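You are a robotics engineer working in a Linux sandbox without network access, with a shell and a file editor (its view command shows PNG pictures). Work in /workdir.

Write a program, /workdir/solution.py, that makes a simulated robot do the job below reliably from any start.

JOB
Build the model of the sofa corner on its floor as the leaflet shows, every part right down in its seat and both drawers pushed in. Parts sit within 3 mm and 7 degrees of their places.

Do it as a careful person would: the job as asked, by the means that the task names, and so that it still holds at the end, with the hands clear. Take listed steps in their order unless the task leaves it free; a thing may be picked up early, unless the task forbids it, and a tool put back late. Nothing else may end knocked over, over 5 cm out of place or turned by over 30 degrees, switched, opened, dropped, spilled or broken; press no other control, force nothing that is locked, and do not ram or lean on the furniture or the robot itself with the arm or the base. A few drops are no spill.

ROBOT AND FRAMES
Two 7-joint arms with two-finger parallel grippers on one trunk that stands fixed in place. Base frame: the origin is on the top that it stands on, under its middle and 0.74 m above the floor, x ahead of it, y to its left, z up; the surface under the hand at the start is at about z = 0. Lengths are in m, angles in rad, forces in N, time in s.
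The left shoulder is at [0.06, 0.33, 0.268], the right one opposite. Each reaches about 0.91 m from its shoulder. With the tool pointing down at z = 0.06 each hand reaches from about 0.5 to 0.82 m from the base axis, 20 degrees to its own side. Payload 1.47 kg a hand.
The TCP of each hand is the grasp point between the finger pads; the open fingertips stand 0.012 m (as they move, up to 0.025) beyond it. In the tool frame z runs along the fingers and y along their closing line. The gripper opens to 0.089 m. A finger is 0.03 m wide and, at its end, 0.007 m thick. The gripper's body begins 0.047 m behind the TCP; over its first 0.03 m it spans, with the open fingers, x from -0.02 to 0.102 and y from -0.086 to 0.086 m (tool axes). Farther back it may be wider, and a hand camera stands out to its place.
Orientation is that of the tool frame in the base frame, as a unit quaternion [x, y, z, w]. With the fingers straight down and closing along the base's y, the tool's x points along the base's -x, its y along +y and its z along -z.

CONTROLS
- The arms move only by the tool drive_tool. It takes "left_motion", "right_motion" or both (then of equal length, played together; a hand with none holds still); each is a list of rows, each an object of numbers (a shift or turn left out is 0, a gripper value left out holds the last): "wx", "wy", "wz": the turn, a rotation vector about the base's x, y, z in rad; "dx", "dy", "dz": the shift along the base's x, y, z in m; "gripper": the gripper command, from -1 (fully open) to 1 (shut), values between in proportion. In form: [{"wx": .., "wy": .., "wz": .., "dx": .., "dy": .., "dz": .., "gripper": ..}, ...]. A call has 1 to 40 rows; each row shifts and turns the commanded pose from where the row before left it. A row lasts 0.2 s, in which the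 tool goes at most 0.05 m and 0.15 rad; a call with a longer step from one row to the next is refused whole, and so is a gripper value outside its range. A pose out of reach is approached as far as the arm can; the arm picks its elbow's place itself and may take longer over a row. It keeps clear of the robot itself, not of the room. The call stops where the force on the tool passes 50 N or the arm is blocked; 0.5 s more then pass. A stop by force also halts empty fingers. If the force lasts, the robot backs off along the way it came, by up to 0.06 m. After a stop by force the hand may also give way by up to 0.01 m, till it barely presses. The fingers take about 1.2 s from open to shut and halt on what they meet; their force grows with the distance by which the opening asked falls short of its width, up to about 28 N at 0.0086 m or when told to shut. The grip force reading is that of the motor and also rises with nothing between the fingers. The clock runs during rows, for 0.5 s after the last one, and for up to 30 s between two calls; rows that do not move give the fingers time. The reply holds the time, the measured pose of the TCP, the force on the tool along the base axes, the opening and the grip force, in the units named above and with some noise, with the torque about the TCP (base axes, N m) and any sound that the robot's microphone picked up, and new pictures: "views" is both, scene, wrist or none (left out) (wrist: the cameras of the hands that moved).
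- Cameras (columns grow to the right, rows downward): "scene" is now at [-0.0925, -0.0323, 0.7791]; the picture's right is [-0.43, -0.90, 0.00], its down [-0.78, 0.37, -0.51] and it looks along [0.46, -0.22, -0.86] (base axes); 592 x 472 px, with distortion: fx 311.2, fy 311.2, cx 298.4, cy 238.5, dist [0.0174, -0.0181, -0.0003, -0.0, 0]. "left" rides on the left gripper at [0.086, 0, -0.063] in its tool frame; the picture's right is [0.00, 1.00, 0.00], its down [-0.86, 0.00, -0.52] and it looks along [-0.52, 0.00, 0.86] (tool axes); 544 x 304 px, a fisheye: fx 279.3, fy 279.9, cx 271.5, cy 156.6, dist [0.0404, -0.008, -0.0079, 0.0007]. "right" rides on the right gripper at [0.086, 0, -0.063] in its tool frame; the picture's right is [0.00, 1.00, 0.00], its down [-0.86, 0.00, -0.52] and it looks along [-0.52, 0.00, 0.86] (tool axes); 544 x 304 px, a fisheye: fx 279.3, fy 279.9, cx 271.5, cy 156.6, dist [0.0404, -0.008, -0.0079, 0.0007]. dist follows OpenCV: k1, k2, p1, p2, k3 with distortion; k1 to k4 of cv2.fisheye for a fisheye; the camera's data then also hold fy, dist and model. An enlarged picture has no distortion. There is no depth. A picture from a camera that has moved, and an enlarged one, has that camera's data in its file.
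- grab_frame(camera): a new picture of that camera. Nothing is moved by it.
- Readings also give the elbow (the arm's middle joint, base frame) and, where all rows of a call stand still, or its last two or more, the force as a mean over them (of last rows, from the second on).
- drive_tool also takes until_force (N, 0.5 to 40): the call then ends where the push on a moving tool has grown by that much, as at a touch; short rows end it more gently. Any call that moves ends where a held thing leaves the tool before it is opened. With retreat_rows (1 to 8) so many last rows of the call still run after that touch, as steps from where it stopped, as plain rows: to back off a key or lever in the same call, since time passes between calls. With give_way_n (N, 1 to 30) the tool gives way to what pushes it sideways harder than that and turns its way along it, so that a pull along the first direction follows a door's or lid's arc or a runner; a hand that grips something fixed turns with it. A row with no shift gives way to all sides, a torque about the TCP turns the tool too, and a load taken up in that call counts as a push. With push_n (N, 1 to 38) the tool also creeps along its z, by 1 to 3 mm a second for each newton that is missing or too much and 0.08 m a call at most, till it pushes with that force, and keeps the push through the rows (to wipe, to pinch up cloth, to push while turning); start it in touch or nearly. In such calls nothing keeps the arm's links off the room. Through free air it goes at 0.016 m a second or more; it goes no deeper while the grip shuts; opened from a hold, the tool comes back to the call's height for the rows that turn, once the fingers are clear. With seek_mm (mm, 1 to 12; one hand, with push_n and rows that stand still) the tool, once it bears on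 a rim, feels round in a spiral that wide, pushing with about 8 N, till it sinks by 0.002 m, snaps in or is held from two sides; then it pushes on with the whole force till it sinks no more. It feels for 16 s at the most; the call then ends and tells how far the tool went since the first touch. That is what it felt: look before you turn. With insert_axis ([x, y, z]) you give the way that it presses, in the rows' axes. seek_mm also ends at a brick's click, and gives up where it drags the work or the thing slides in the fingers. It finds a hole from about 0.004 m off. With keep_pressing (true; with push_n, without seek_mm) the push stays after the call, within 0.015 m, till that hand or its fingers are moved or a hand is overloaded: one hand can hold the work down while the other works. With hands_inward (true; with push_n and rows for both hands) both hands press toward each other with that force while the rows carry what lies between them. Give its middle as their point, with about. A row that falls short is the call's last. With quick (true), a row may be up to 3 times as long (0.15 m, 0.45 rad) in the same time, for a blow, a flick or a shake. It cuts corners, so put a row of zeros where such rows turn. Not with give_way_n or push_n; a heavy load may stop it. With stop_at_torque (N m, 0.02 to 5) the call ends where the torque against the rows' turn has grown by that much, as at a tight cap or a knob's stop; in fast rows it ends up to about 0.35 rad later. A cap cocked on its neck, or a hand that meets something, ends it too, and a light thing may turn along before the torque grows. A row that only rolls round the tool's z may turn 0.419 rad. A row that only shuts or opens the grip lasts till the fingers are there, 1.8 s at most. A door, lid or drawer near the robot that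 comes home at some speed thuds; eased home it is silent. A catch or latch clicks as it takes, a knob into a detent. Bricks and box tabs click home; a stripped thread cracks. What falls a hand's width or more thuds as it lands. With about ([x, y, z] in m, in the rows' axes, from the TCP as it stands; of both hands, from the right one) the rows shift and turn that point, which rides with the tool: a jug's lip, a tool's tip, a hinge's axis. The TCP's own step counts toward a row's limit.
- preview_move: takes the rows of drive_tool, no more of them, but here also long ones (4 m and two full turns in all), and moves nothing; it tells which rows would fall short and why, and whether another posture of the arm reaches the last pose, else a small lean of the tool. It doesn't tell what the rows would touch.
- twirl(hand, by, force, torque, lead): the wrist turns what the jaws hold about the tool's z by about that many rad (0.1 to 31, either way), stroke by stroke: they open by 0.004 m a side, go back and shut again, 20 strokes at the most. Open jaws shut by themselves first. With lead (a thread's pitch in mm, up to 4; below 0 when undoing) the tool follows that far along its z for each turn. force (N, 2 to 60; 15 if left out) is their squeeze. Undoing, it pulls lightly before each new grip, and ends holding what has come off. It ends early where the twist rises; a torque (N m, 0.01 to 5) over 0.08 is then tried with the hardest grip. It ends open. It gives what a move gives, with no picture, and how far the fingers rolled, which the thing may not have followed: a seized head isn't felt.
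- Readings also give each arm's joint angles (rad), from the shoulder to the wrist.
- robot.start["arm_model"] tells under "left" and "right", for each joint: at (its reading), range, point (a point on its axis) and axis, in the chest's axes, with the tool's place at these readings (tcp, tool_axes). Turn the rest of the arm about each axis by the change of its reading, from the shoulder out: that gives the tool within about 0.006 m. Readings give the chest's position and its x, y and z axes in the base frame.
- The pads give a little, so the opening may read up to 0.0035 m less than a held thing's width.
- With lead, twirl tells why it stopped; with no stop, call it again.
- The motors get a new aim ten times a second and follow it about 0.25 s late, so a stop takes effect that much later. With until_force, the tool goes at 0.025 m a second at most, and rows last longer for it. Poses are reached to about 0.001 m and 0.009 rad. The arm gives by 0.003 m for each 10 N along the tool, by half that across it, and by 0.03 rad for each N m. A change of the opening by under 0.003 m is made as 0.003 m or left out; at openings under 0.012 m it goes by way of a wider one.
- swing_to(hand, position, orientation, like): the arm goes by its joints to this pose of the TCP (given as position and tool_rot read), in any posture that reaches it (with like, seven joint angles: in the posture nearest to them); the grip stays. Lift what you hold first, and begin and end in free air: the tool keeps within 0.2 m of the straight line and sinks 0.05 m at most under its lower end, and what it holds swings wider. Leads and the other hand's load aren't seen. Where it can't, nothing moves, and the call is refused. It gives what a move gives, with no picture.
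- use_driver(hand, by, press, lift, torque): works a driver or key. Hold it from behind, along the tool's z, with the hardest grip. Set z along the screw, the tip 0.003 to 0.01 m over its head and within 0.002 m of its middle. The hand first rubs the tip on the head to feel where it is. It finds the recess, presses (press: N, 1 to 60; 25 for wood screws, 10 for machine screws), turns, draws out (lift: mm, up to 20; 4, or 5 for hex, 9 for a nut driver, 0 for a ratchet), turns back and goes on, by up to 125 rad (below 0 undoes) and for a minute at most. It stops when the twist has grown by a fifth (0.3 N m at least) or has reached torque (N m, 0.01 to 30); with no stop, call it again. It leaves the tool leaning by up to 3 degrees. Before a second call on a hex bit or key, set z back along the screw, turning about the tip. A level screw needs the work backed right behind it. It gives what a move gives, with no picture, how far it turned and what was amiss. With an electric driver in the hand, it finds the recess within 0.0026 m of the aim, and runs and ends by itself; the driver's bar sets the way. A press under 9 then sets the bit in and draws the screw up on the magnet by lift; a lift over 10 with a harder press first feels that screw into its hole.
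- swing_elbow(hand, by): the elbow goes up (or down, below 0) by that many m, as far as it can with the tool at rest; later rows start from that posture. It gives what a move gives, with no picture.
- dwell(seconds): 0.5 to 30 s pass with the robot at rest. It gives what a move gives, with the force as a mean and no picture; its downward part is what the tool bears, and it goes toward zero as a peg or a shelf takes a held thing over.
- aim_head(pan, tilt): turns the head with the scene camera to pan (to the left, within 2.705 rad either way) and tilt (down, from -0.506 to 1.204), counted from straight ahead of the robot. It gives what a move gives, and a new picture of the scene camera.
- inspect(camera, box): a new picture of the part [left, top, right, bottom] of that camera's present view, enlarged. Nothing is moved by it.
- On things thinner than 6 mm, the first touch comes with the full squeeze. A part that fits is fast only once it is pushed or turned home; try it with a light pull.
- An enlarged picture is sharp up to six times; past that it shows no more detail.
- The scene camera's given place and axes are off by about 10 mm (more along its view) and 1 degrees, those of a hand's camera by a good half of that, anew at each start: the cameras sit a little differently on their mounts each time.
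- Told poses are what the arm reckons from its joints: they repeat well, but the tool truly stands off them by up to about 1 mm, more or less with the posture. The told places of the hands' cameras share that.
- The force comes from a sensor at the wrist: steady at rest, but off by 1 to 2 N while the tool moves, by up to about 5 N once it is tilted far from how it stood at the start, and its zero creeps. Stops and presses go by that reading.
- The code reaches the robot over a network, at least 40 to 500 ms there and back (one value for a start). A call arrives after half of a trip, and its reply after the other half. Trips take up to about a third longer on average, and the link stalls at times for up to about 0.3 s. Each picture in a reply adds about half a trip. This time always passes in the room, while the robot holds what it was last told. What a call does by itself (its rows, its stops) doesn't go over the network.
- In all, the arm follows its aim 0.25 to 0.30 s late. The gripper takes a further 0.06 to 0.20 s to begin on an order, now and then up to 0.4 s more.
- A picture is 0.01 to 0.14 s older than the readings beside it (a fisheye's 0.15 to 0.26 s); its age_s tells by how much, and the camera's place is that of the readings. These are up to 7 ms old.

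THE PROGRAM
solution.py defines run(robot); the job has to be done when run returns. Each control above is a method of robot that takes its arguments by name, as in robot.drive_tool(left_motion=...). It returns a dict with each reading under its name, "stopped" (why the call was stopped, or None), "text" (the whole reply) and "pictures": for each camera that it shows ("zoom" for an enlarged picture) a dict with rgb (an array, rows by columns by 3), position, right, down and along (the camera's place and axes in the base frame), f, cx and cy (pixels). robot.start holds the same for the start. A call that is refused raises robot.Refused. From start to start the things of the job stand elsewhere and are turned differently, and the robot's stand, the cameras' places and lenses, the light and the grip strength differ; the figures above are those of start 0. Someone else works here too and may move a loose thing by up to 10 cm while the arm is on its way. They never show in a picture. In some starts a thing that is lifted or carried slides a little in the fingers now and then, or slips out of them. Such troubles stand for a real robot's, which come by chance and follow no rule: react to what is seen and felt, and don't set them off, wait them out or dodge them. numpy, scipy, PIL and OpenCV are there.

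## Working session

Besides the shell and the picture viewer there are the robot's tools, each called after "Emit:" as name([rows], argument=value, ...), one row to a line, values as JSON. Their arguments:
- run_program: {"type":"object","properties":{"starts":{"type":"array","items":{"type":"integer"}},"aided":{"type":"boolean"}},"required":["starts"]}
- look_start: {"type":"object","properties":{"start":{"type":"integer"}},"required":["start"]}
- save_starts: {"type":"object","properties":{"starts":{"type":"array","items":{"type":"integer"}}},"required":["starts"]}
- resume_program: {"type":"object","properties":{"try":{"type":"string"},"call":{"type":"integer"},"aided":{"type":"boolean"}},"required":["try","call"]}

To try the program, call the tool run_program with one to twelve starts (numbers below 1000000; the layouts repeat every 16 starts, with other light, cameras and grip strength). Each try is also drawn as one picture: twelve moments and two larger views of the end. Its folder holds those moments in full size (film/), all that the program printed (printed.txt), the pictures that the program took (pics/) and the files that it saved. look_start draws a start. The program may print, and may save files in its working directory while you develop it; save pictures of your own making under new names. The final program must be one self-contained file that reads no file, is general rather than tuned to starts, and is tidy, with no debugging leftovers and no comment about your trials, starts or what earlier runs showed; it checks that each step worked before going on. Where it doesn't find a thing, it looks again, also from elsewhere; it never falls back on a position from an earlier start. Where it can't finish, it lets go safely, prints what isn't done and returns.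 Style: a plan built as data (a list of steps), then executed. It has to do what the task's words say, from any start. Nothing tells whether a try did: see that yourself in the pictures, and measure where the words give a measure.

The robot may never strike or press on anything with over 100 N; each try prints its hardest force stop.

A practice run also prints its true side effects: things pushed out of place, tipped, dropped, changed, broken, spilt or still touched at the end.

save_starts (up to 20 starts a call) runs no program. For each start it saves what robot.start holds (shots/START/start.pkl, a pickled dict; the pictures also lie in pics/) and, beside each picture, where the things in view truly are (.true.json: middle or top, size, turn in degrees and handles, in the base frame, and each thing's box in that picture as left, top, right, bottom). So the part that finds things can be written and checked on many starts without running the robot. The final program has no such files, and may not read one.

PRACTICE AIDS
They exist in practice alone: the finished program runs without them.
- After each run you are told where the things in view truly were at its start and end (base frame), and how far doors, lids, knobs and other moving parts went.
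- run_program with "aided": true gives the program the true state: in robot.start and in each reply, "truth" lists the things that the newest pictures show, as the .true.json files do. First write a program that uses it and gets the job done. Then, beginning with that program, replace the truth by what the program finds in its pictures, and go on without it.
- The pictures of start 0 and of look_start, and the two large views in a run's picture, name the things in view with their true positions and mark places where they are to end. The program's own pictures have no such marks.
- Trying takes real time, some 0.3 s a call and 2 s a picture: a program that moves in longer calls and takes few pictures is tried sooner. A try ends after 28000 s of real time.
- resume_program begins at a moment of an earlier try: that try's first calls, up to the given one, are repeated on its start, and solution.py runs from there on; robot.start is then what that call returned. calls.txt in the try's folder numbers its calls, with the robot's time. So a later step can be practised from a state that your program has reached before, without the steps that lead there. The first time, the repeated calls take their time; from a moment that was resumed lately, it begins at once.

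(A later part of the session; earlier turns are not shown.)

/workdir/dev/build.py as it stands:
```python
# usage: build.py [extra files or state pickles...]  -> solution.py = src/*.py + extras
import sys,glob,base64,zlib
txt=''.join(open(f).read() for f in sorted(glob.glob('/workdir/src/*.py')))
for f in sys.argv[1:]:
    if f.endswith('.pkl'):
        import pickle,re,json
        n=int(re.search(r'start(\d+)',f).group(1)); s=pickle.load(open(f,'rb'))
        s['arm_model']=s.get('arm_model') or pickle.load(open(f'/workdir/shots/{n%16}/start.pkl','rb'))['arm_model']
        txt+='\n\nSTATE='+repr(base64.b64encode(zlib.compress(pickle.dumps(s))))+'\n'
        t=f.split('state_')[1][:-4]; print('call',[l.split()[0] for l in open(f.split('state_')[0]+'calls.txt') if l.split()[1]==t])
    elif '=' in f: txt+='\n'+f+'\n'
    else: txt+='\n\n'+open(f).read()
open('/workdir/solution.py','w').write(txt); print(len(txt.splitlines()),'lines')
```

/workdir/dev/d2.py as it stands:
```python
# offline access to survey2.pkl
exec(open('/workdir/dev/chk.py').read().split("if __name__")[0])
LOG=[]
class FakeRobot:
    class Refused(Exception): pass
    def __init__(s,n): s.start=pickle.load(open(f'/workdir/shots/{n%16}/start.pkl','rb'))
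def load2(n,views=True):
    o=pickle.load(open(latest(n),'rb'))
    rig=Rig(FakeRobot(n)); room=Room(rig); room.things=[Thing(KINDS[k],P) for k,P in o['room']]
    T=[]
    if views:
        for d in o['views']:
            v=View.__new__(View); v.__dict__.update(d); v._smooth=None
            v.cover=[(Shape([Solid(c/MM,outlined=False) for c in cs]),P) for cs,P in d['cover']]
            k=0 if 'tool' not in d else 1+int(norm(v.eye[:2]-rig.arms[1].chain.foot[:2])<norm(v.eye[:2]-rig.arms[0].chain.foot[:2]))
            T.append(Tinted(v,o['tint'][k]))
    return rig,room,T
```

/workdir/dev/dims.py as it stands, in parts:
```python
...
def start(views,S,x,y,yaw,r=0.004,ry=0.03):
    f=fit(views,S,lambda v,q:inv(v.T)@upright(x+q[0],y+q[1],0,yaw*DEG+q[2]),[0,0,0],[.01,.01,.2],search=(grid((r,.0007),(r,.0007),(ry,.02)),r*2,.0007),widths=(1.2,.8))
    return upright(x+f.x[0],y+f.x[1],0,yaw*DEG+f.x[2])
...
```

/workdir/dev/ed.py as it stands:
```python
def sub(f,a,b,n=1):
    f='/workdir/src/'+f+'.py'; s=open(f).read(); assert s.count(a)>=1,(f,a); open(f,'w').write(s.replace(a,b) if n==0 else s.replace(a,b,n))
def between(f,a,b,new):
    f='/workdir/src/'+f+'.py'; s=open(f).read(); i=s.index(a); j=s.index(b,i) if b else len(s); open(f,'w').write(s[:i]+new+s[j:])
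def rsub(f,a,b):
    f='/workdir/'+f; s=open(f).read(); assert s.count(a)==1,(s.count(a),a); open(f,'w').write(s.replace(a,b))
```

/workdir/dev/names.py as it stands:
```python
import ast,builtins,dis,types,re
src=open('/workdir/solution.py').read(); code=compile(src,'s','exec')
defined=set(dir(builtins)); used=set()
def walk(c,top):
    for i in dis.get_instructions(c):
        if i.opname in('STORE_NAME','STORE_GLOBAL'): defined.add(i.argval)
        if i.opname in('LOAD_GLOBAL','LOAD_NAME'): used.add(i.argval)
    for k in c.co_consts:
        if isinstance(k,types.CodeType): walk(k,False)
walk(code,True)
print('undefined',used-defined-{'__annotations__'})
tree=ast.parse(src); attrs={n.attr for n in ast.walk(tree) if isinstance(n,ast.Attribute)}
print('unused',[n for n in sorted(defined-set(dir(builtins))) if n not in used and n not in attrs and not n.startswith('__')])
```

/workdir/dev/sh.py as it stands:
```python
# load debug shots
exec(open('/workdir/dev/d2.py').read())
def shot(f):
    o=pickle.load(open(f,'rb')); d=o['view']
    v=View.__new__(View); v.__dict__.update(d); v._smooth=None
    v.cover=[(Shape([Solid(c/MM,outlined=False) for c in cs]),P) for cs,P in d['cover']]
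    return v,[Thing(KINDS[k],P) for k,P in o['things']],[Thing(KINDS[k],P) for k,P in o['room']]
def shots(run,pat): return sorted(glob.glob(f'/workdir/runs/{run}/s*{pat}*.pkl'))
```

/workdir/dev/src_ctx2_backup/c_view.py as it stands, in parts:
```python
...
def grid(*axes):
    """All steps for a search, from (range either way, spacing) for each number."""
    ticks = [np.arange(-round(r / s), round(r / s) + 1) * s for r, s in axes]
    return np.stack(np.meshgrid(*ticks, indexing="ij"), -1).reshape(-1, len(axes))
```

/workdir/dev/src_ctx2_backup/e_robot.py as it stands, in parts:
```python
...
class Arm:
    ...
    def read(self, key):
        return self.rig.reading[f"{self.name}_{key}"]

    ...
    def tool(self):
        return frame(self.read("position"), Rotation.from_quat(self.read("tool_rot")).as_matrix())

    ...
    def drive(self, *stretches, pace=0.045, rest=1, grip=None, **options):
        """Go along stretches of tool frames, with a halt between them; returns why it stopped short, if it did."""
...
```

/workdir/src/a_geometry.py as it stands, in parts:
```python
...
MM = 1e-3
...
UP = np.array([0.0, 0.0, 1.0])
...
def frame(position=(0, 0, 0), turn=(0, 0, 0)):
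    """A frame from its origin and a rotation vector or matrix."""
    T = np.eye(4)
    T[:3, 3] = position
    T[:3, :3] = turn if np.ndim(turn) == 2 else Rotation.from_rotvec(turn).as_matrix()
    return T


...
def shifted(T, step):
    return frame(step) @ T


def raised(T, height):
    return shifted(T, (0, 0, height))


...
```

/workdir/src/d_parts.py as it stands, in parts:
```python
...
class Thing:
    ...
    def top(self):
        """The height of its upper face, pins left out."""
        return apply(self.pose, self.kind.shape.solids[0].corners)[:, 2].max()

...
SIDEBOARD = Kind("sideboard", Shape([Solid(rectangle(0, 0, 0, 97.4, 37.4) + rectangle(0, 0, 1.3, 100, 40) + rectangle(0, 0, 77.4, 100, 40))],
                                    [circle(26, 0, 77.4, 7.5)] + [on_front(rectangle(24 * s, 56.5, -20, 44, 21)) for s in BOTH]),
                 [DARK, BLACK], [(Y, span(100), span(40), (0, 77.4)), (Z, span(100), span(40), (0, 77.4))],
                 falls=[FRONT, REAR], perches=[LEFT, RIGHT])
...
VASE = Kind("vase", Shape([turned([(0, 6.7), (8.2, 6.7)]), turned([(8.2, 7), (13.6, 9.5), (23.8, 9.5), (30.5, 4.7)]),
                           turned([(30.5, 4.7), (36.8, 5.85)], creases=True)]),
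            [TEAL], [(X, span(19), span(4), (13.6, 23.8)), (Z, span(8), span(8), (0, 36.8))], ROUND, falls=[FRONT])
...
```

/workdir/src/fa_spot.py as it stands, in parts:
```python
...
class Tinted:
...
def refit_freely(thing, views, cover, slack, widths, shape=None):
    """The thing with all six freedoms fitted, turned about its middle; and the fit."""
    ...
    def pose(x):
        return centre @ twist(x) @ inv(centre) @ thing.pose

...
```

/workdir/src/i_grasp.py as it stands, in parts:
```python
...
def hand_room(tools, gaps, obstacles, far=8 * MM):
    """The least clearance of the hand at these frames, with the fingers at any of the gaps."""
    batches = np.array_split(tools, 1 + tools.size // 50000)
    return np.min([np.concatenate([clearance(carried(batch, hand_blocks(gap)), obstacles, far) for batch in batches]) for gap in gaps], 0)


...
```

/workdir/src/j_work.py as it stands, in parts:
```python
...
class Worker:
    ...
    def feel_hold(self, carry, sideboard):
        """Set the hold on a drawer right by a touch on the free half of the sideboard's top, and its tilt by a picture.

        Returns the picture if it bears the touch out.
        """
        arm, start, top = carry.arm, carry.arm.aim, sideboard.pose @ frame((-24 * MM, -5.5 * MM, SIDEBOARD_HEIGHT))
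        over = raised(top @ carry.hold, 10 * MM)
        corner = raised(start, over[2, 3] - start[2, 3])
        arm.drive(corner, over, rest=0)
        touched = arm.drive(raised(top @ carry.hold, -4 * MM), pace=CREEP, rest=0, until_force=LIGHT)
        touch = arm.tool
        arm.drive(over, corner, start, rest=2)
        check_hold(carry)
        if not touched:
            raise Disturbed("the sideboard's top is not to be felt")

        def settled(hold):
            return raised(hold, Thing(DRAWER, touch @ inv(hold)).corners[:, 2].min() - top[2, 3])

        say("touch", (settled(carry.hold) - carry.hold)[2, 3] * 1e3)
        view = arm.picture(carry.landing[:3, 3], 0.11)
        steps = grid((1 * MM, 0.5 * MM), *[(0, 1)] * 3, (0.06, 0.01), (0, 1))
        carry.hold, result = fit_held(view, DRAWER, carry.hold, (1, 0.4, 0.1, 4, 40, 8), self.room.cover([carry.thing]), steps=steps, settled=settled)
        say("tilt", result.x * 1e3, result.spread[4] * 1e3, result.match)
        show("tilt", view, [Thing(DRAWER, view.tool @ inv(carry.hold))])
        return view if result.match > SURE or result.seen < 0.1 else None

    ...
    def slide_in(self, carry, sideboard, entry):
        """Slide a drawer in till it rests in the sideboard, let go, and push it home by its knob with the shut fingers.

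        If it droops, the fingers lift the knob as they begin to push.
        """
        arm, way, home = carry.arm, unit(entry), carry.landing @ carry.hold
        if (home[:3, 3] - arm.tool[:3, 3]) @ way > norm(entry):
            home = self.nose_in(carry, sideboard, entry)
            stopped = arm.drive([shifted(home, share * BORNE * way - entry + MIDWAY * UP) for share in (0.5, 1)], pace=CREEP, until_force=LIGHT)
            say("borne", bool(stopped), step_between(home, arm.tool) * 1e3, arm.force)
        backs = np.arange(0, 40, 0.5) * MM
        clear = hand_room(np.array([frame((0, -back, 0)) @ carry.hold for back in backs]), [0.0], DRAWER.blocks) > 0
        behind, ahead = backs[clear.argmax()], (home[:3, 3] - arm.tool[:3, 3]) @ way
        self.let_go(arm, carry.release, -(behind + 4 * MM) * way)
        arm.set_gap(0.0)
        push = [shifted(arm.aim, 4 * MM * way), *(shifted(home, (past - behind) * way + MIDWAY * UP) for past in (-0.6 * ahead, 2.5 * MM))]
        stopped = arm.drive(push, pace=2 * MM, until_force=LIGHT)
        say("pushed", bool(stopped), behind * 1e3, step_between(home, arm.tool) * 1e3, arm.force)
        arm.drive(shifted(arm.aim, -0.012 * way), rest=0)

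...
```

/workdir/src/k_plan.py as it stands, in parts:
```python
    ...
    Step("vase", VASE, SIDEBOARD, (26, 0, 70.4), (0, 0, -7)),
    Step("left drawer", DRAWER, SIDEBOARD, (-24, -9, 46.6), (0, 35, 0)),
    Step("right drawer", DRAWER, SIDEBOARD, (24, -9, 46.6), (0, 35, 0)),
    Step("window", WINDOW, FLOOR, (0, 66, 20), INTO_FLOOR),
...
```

View /workdir/pics/m.png

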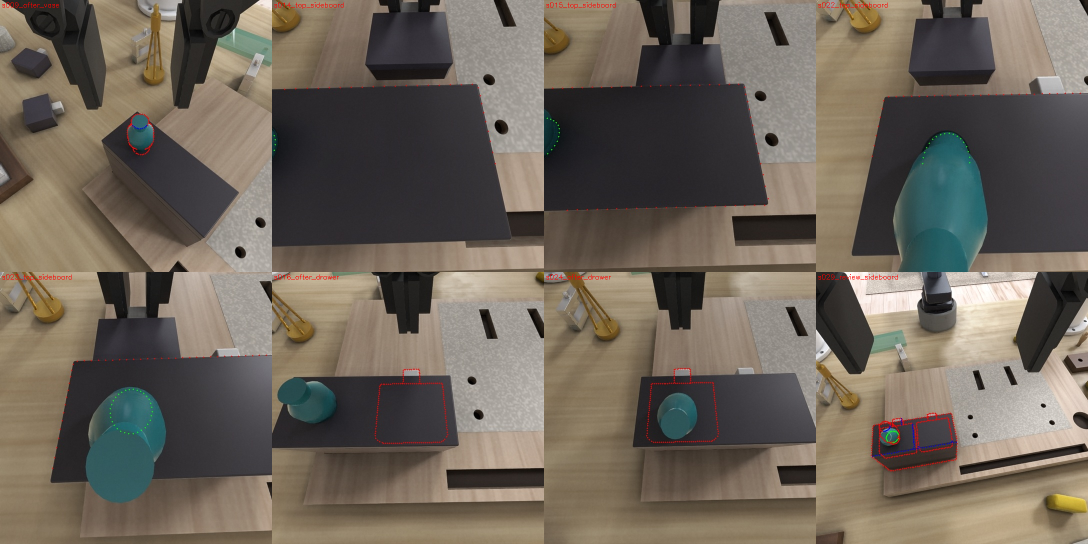

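```bash
cd /workdir; cat > /tmp/t.py <<'EOF'
exec(open('/workdir/dev/sh.py').read())
def say(*a): pass
for f in shots('044_start36','')[15:27]:
    v,th,room=shot(f)
    vs=[t for t in room if t.kind is VASE and t.pose[2,3]>0.08]
    if not vs: continue
    cover=[(t.kind.shape,t.pose) for t in room if t.kind is SIDEBOARD]
    best=max((refit_freely(Thing(VASE,vs[0].pose@frame(turn=(a,b,0))),[v],cover,(2*MM,0.2),(2,1.3,1,0.6)) for a,b in grid((0.3,0.15),(0.3,0.15))),key=lambda p:p[1].evidence)
    n=refit_freely(vs[0],[v],cover,(1*MM,0.01),(2,1.3,1,0.6))[1]
    print(f.split('/')[-1],'upright',round(n.match,2),'free',round(best[1].match,2),round(best[1].seen,2),best[0].pose[:3,2].round(2),(best[0].middle-vs[0].middle)*1e3, 'hand room',(hand_room(v.tool[None],[0.012],vs[0].blocks,0.03)*1e3).round(1))
EOF
python /tmp/t.py; sed -n 66,110p src/b_space.py
```

```text
s016_after_drawer.pkl upright 0.97 free 0.97 0.8 [-0. -0.  1.] [-0.35  0.52  0.39] hand room [30.]
s017_look_drawer.pkl upright 0.0 free 0.0 0.0 [-0.    0.41  0.91] [-0.01  7.57 -1.63] hand room [30.]
s018_look_window.pkl upright 0.0 free 0.0 0.0 [-0.    0.41  0.91] [-0.01  7.57 -1.63] hand room [30.]
s019_grip_drawer.pkl upright 0.0 free 0.0 0.0 [-0.    0.41  0.91] [-0.01  7.57 -1.63] hand room [30.]
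s020_seat_drawer.pkl upright 0.98 free 0.98 0.57 [ 0.01 -0.    1.  ] [-0.2   0.36  0.67] hand room [13.3]
s021_tilt_drawer.pkl upright 0.38 free 0.89 0.17 [ 0.44 -0.01  0.9 ] [ 5.78 -0.14  0.69] hand room [12.5]
s022_top_sideboard.pkl upright 0.38 free 0.89 0.17 [ 0.44 -0.01  0.9 ] [ 5.78 -0.14  0.69] hand room [12.5]
s023_top_sideboard.pkl upright 0.31 free 0.9 0.81 [0.39 0.   0.92] [ 7.59 -0.2   0.61] hand room [13.6]
s024_after_drawer.pkl upright 0.28 free 0.99 1.0 [ 0.41 -0.01  0.91] [5.65 0.29 1.1 ] hand room [29.9]
s025_review_sideboard.pkl upright 0.0 free 0.0 0.0 [-0.    0.41  0.91] [-0.01  7.57 -1.63] hand room [30.]
s026_review_sideboard.pkl upright 0.38 free 0.99 0.54 [ 0.39 -0.06  0.92] [ 5.79 -2.18 -0.5 ] hand room [30.]
s027_review_sideboard.pkl upright 0.0 free 0.0 0.0 [-0.    0.41  0.91] [-0.01  7.57 -1.63] hand room [30.]
# ---------------------------------------------------------------------------
# The hand and the arm
# ---------------------------------------------------------------------------

OPEN = 0.0888
DOWN = frame(turn=(0, np.pi, 0))


def fingertip(gap):
    """How far the fingertips stand beyond the TCP."""
    return np.sqrt(0.0575 ** 2 - (gap / 2 - 0.008) ** 2) - 0.0326


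def finger_ranges(gap):
    inner, tip = gap / 2 / MM, fingertip(gap) / MM
    return [((-x, x), sorted((side * y0, side * y1)), z) for side in (-1, 1) for x, y0, y1, z in (
        (16, inner, inner + 7, (tip - 38, tip)),
        (8, inner + 7, inner + 14, (tip - 38, tip - 10)),
        (16, inner, inner + 28, (-55, tip - 36)))]


def hand_blocks(gap):
    """Fingers, knuckles, body and camera in the tool frame."""
    return np.array([block(*ranges) for ranges in finger_ranges(gap)] + [
        block((-9, 9), span(0.78 * gap / MM + 105), (-105, fingertip(gap) / MM - 55), 8),
        block((-21, 30), (-50.5, 50.5), (-105, -46.5), 6),
        block((-40, 40), (-55, 55), (-160, -75), 25),
        block((-62, -30), (-25, 25), (-115, -72), 5),
        capsule((0.03, 0, -0.13), (0.08, 0, -0.075), 0.01),
        block((66, 106), (-21, 21), (-84, -43), 4)])


class Chain:
    """The joints of one arm. All methods take many postures at once."""

    def __init__(self, model, chest):
        self.zero = np.array(model["at"])
        self.low, self.high = np.array(model["range"]).T
        self.high[3] += 0.05        # the robot folds a little farther by swinging its elbow aside
        self.points = apply(chest, model["point"])
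        self.axes = unit(np.array(model["axis"]) @ chest[:3, :3].T)
        self.tool = chest @ frame(model["tcp"], Rotation.from_matrix(np.array(model["tool_axes"]).T).as_matrix())
        self.cross = np.cross(np.eye(3), self.axes[:, None])
        self.foot = self.points[0] * (1, 1, 0)
        self.column = capsule(self.foot, self.points[0], 0.063)
```

```bash
cd /workdir; cat > /tmp/e.py <<'EOF'
exec(open('/workdir/dev/ed.py').read())
sub('j_work','''        corner = raised(start, over[2, 3] - start[2, 3])
        arm.drive(corner, over, rest=0)
''','''        up, sideways = (axis * (axis @ (over - start)[:3, 3]) for axis in (UP, top[:3, 0]))
        corners = [shifted(start, up), shifted(start, up + sideways)]
        arm.drive(*corners, over, rest=0)
''')
sub('j_work','arm.drive(over, corner, start, rest=2)','arm.drive(over, *corners[::-1], start, rest=2)')
sub('j_work','for past in (-0.6 * ahead, 2.5 * MM))]','for past in (-0.6 * ahead, 1 * MM))]')
sub('k_plan','(-24, -9, 46.6), (0, 35, 0))','(-24, -8.2, 46.6), (0, 35.8, 0))')
sub('k_plan','(24, -9, 46.6), (0, 35, 0))','(24, -8.2, 46.6), (0, 35.8, 0))')
EOF
python /tmp/e.py; cat dev/x10.py; sed -n '/^seat R sideboard/,/^== vase/p' runs/044_start39/log.txt | cut -c1-170 | head -40
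```

```text
# deliberate drops
DROPS=dict(p=0.4,window=0.0,rng=None,done=set())
_bring=Worker.bring
def bring(self,carry):
    b=BUILDER[0]; arm=carry.arm; step=CURRENT[0]
    if DROPS['rng'] is None: DROPS['rng']=np.random.default_rng(int(b.rig.robot.start['pictures']['scene']['rgb'].sum()))
    rng=DROPS['rng']; p=DROPS.get(carry.thing.kind.name,DROPS['p'])
    if step in DROPS['done'] or rng.random()>p:
        DROPS['done'].add(step); return _bring(self,carry)
    DROPS['done'].add(step)
    load=(carry.thing,inv(carry.hold)); goal=shifted(carry.landing,carry.standoff)@carry.hold
    path=next((p for p,_ in self.mover.routes(arm,arm.aim,arm.q,goal,carry.width,load)[:6] if arm.can_follow(p[1:])),None)
    if path is None: return _bring(self,carry)
    if rng.random()<0.4:
        k=int(rng.integers(10,30)); arm.drive(path[:7],path[6:k],rest=0); how=f'across {k}'
    else:
        arm.drive(raised(arm.aim,rng.uniform(0.06,0.11)),rest=0); how='lift'
    obst=self.mover.obstacles(arm,[carry.thing])
    for _ in range(8):
        a=rng.uniform(0,6.28); ang=rng.uniform(0.1,0.7)
        T=frame(arm.aim[:3,3],Rotation.from_rotvec(ang*np.array([np.cos(a),np.sin(a),0])).as_matrix()@arm.aim[:3,:3])
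        if clearance(carried(T,hand_blocks(OPEN)),obst)>0.012 and clearance(carried(T@load[1],carry.thing.kind.bulk),obst)>0.004 and self.mover.line(arm,arm.aim,arm.q,T) is not None and arm.can_follow([T]):
            arm.drive(T,rest=0); how+=f' tilt {ang/DEG:.0f}'; break
    arm.set_gap(min(carry.width+0.03,OPEN)); arm.play([{}]*3)
    say('DROP',carry.thing.kind.name,how); print('DROP',step,how)
    check_hold(carry)
Worker.bring=bring
CURRENT=[None]
_attempt=Builder.attempt
class Skipped: pass
def attempt(self,step):
    CURRENT[0]=step.name
    needs={BASE:[LEG],TOP:[TRESTLE]}.get(step.kind,[])+[step.carrier]
    if any(s.kind in needs and isinstance(self.done.get(s.name),Skipped) for s in PLAN): self.done[step.name]=Skipped(); return
    try: _attempt(self,step)
    except Unfinished as e:
        print('GAVE UP',step.name,e); say('GAVEUP',step.name,e); self.room.sought.clear(); self.done[step.name]=Skipped()
        try: self.worker.free_hand()
        except Trouble: pass
Builder.attempt=attempt
seat R sideboard from [ 394. -326.   39.] w40 t-0/-0 m9/9 h[0, 0, 59] so22 to [ 367.28 -171.97   20.  ] [0. 0. 1.]
look sideboard [ 0.48  0.89 -0.  ] -0.17 0.94 1.00
grip 40.00 40.00 [ 0.17  0.26 -0.03 -0.14 -1.78 -0.57] 0.00 0.91 0.85
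slip 18.00 stopped in row 5 (right hand): the held thing left the tool; the commanded pose is now the measured one [ 395.49 -316.99  105.72]
TROUBLE the sideboard slipped out of the fingers
== sideboard t 215.30 364
found sideboard [ 398.4  -338.23   38.7 ] [0. 0. 1.] -98.90 ([0.58, 0.72, 0.34], 0.91)
== sideboard t 247.10 405
seat R sideboard from [ 398. -338.   39.] w40 t-0/-0 m5/9 h[0, 0, 59] so22 to [ 367.28 -171.97   20.  ] [0. 0. 1.]
look sideboard [-0.18  0.55  0.  ] -0.15 0.92 1.00
grip 40.00 40.00 [-0.26  0.13 -0.04 -0.16 -2.11 -3.3 ] 0.13 0.86 0.85
held sideboard [ 0.03 -0.01  0.05 -0.38  0.31 -0.52] 0.94
floor [-0.85 -0.18 -0.1   0.2   0.05  0.51] [0.14 0.18 0.39] 0.94 0.19
insert True short 9.52 off [ 0.59 -0.    9.52 -1.69  3.9  -2.6 ] [-0.9  0.4 -0.3]
held sideboard [ 0.02  0.    0.03 -0.24 -1.56  0.03] 0.94
floor [-0.98 -0.17 -0.06  0.26  0.05  0.69] [0.14 0.17 0.38] 0.95 0.19
insert True short 9.04 off [ 0.16  0.11  9.04 -1.83 -0.52 -2.83] [-1.1  0.3  0.4]
seek [-0.74  0.31  0.24  2.41  0.88  1.42] stopped in row 2 (right hand): it sank and bears again, or is held from two sides; the commanded pose is now the measured one
floor [-0.89 -0.31 -0.1   0.13  0.03  0.97] [0.16 0.2  0.44] 0.96 0.18
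after [ 1.05 -0.31 -0.52  1.95 -6.94  1.17] 0.95 0.88
== vase t 294.50 422
```

```bash
cd /workdir; python dev/build.py dev/x7.py; python dev/names.py; df -h /workdir | tail -1; du -sh runs
```

```text
2713 lines
undefined {'STATE'}
unused ['run']
/dev/vda        252G   16G   66G  20% /
14G	runs
```

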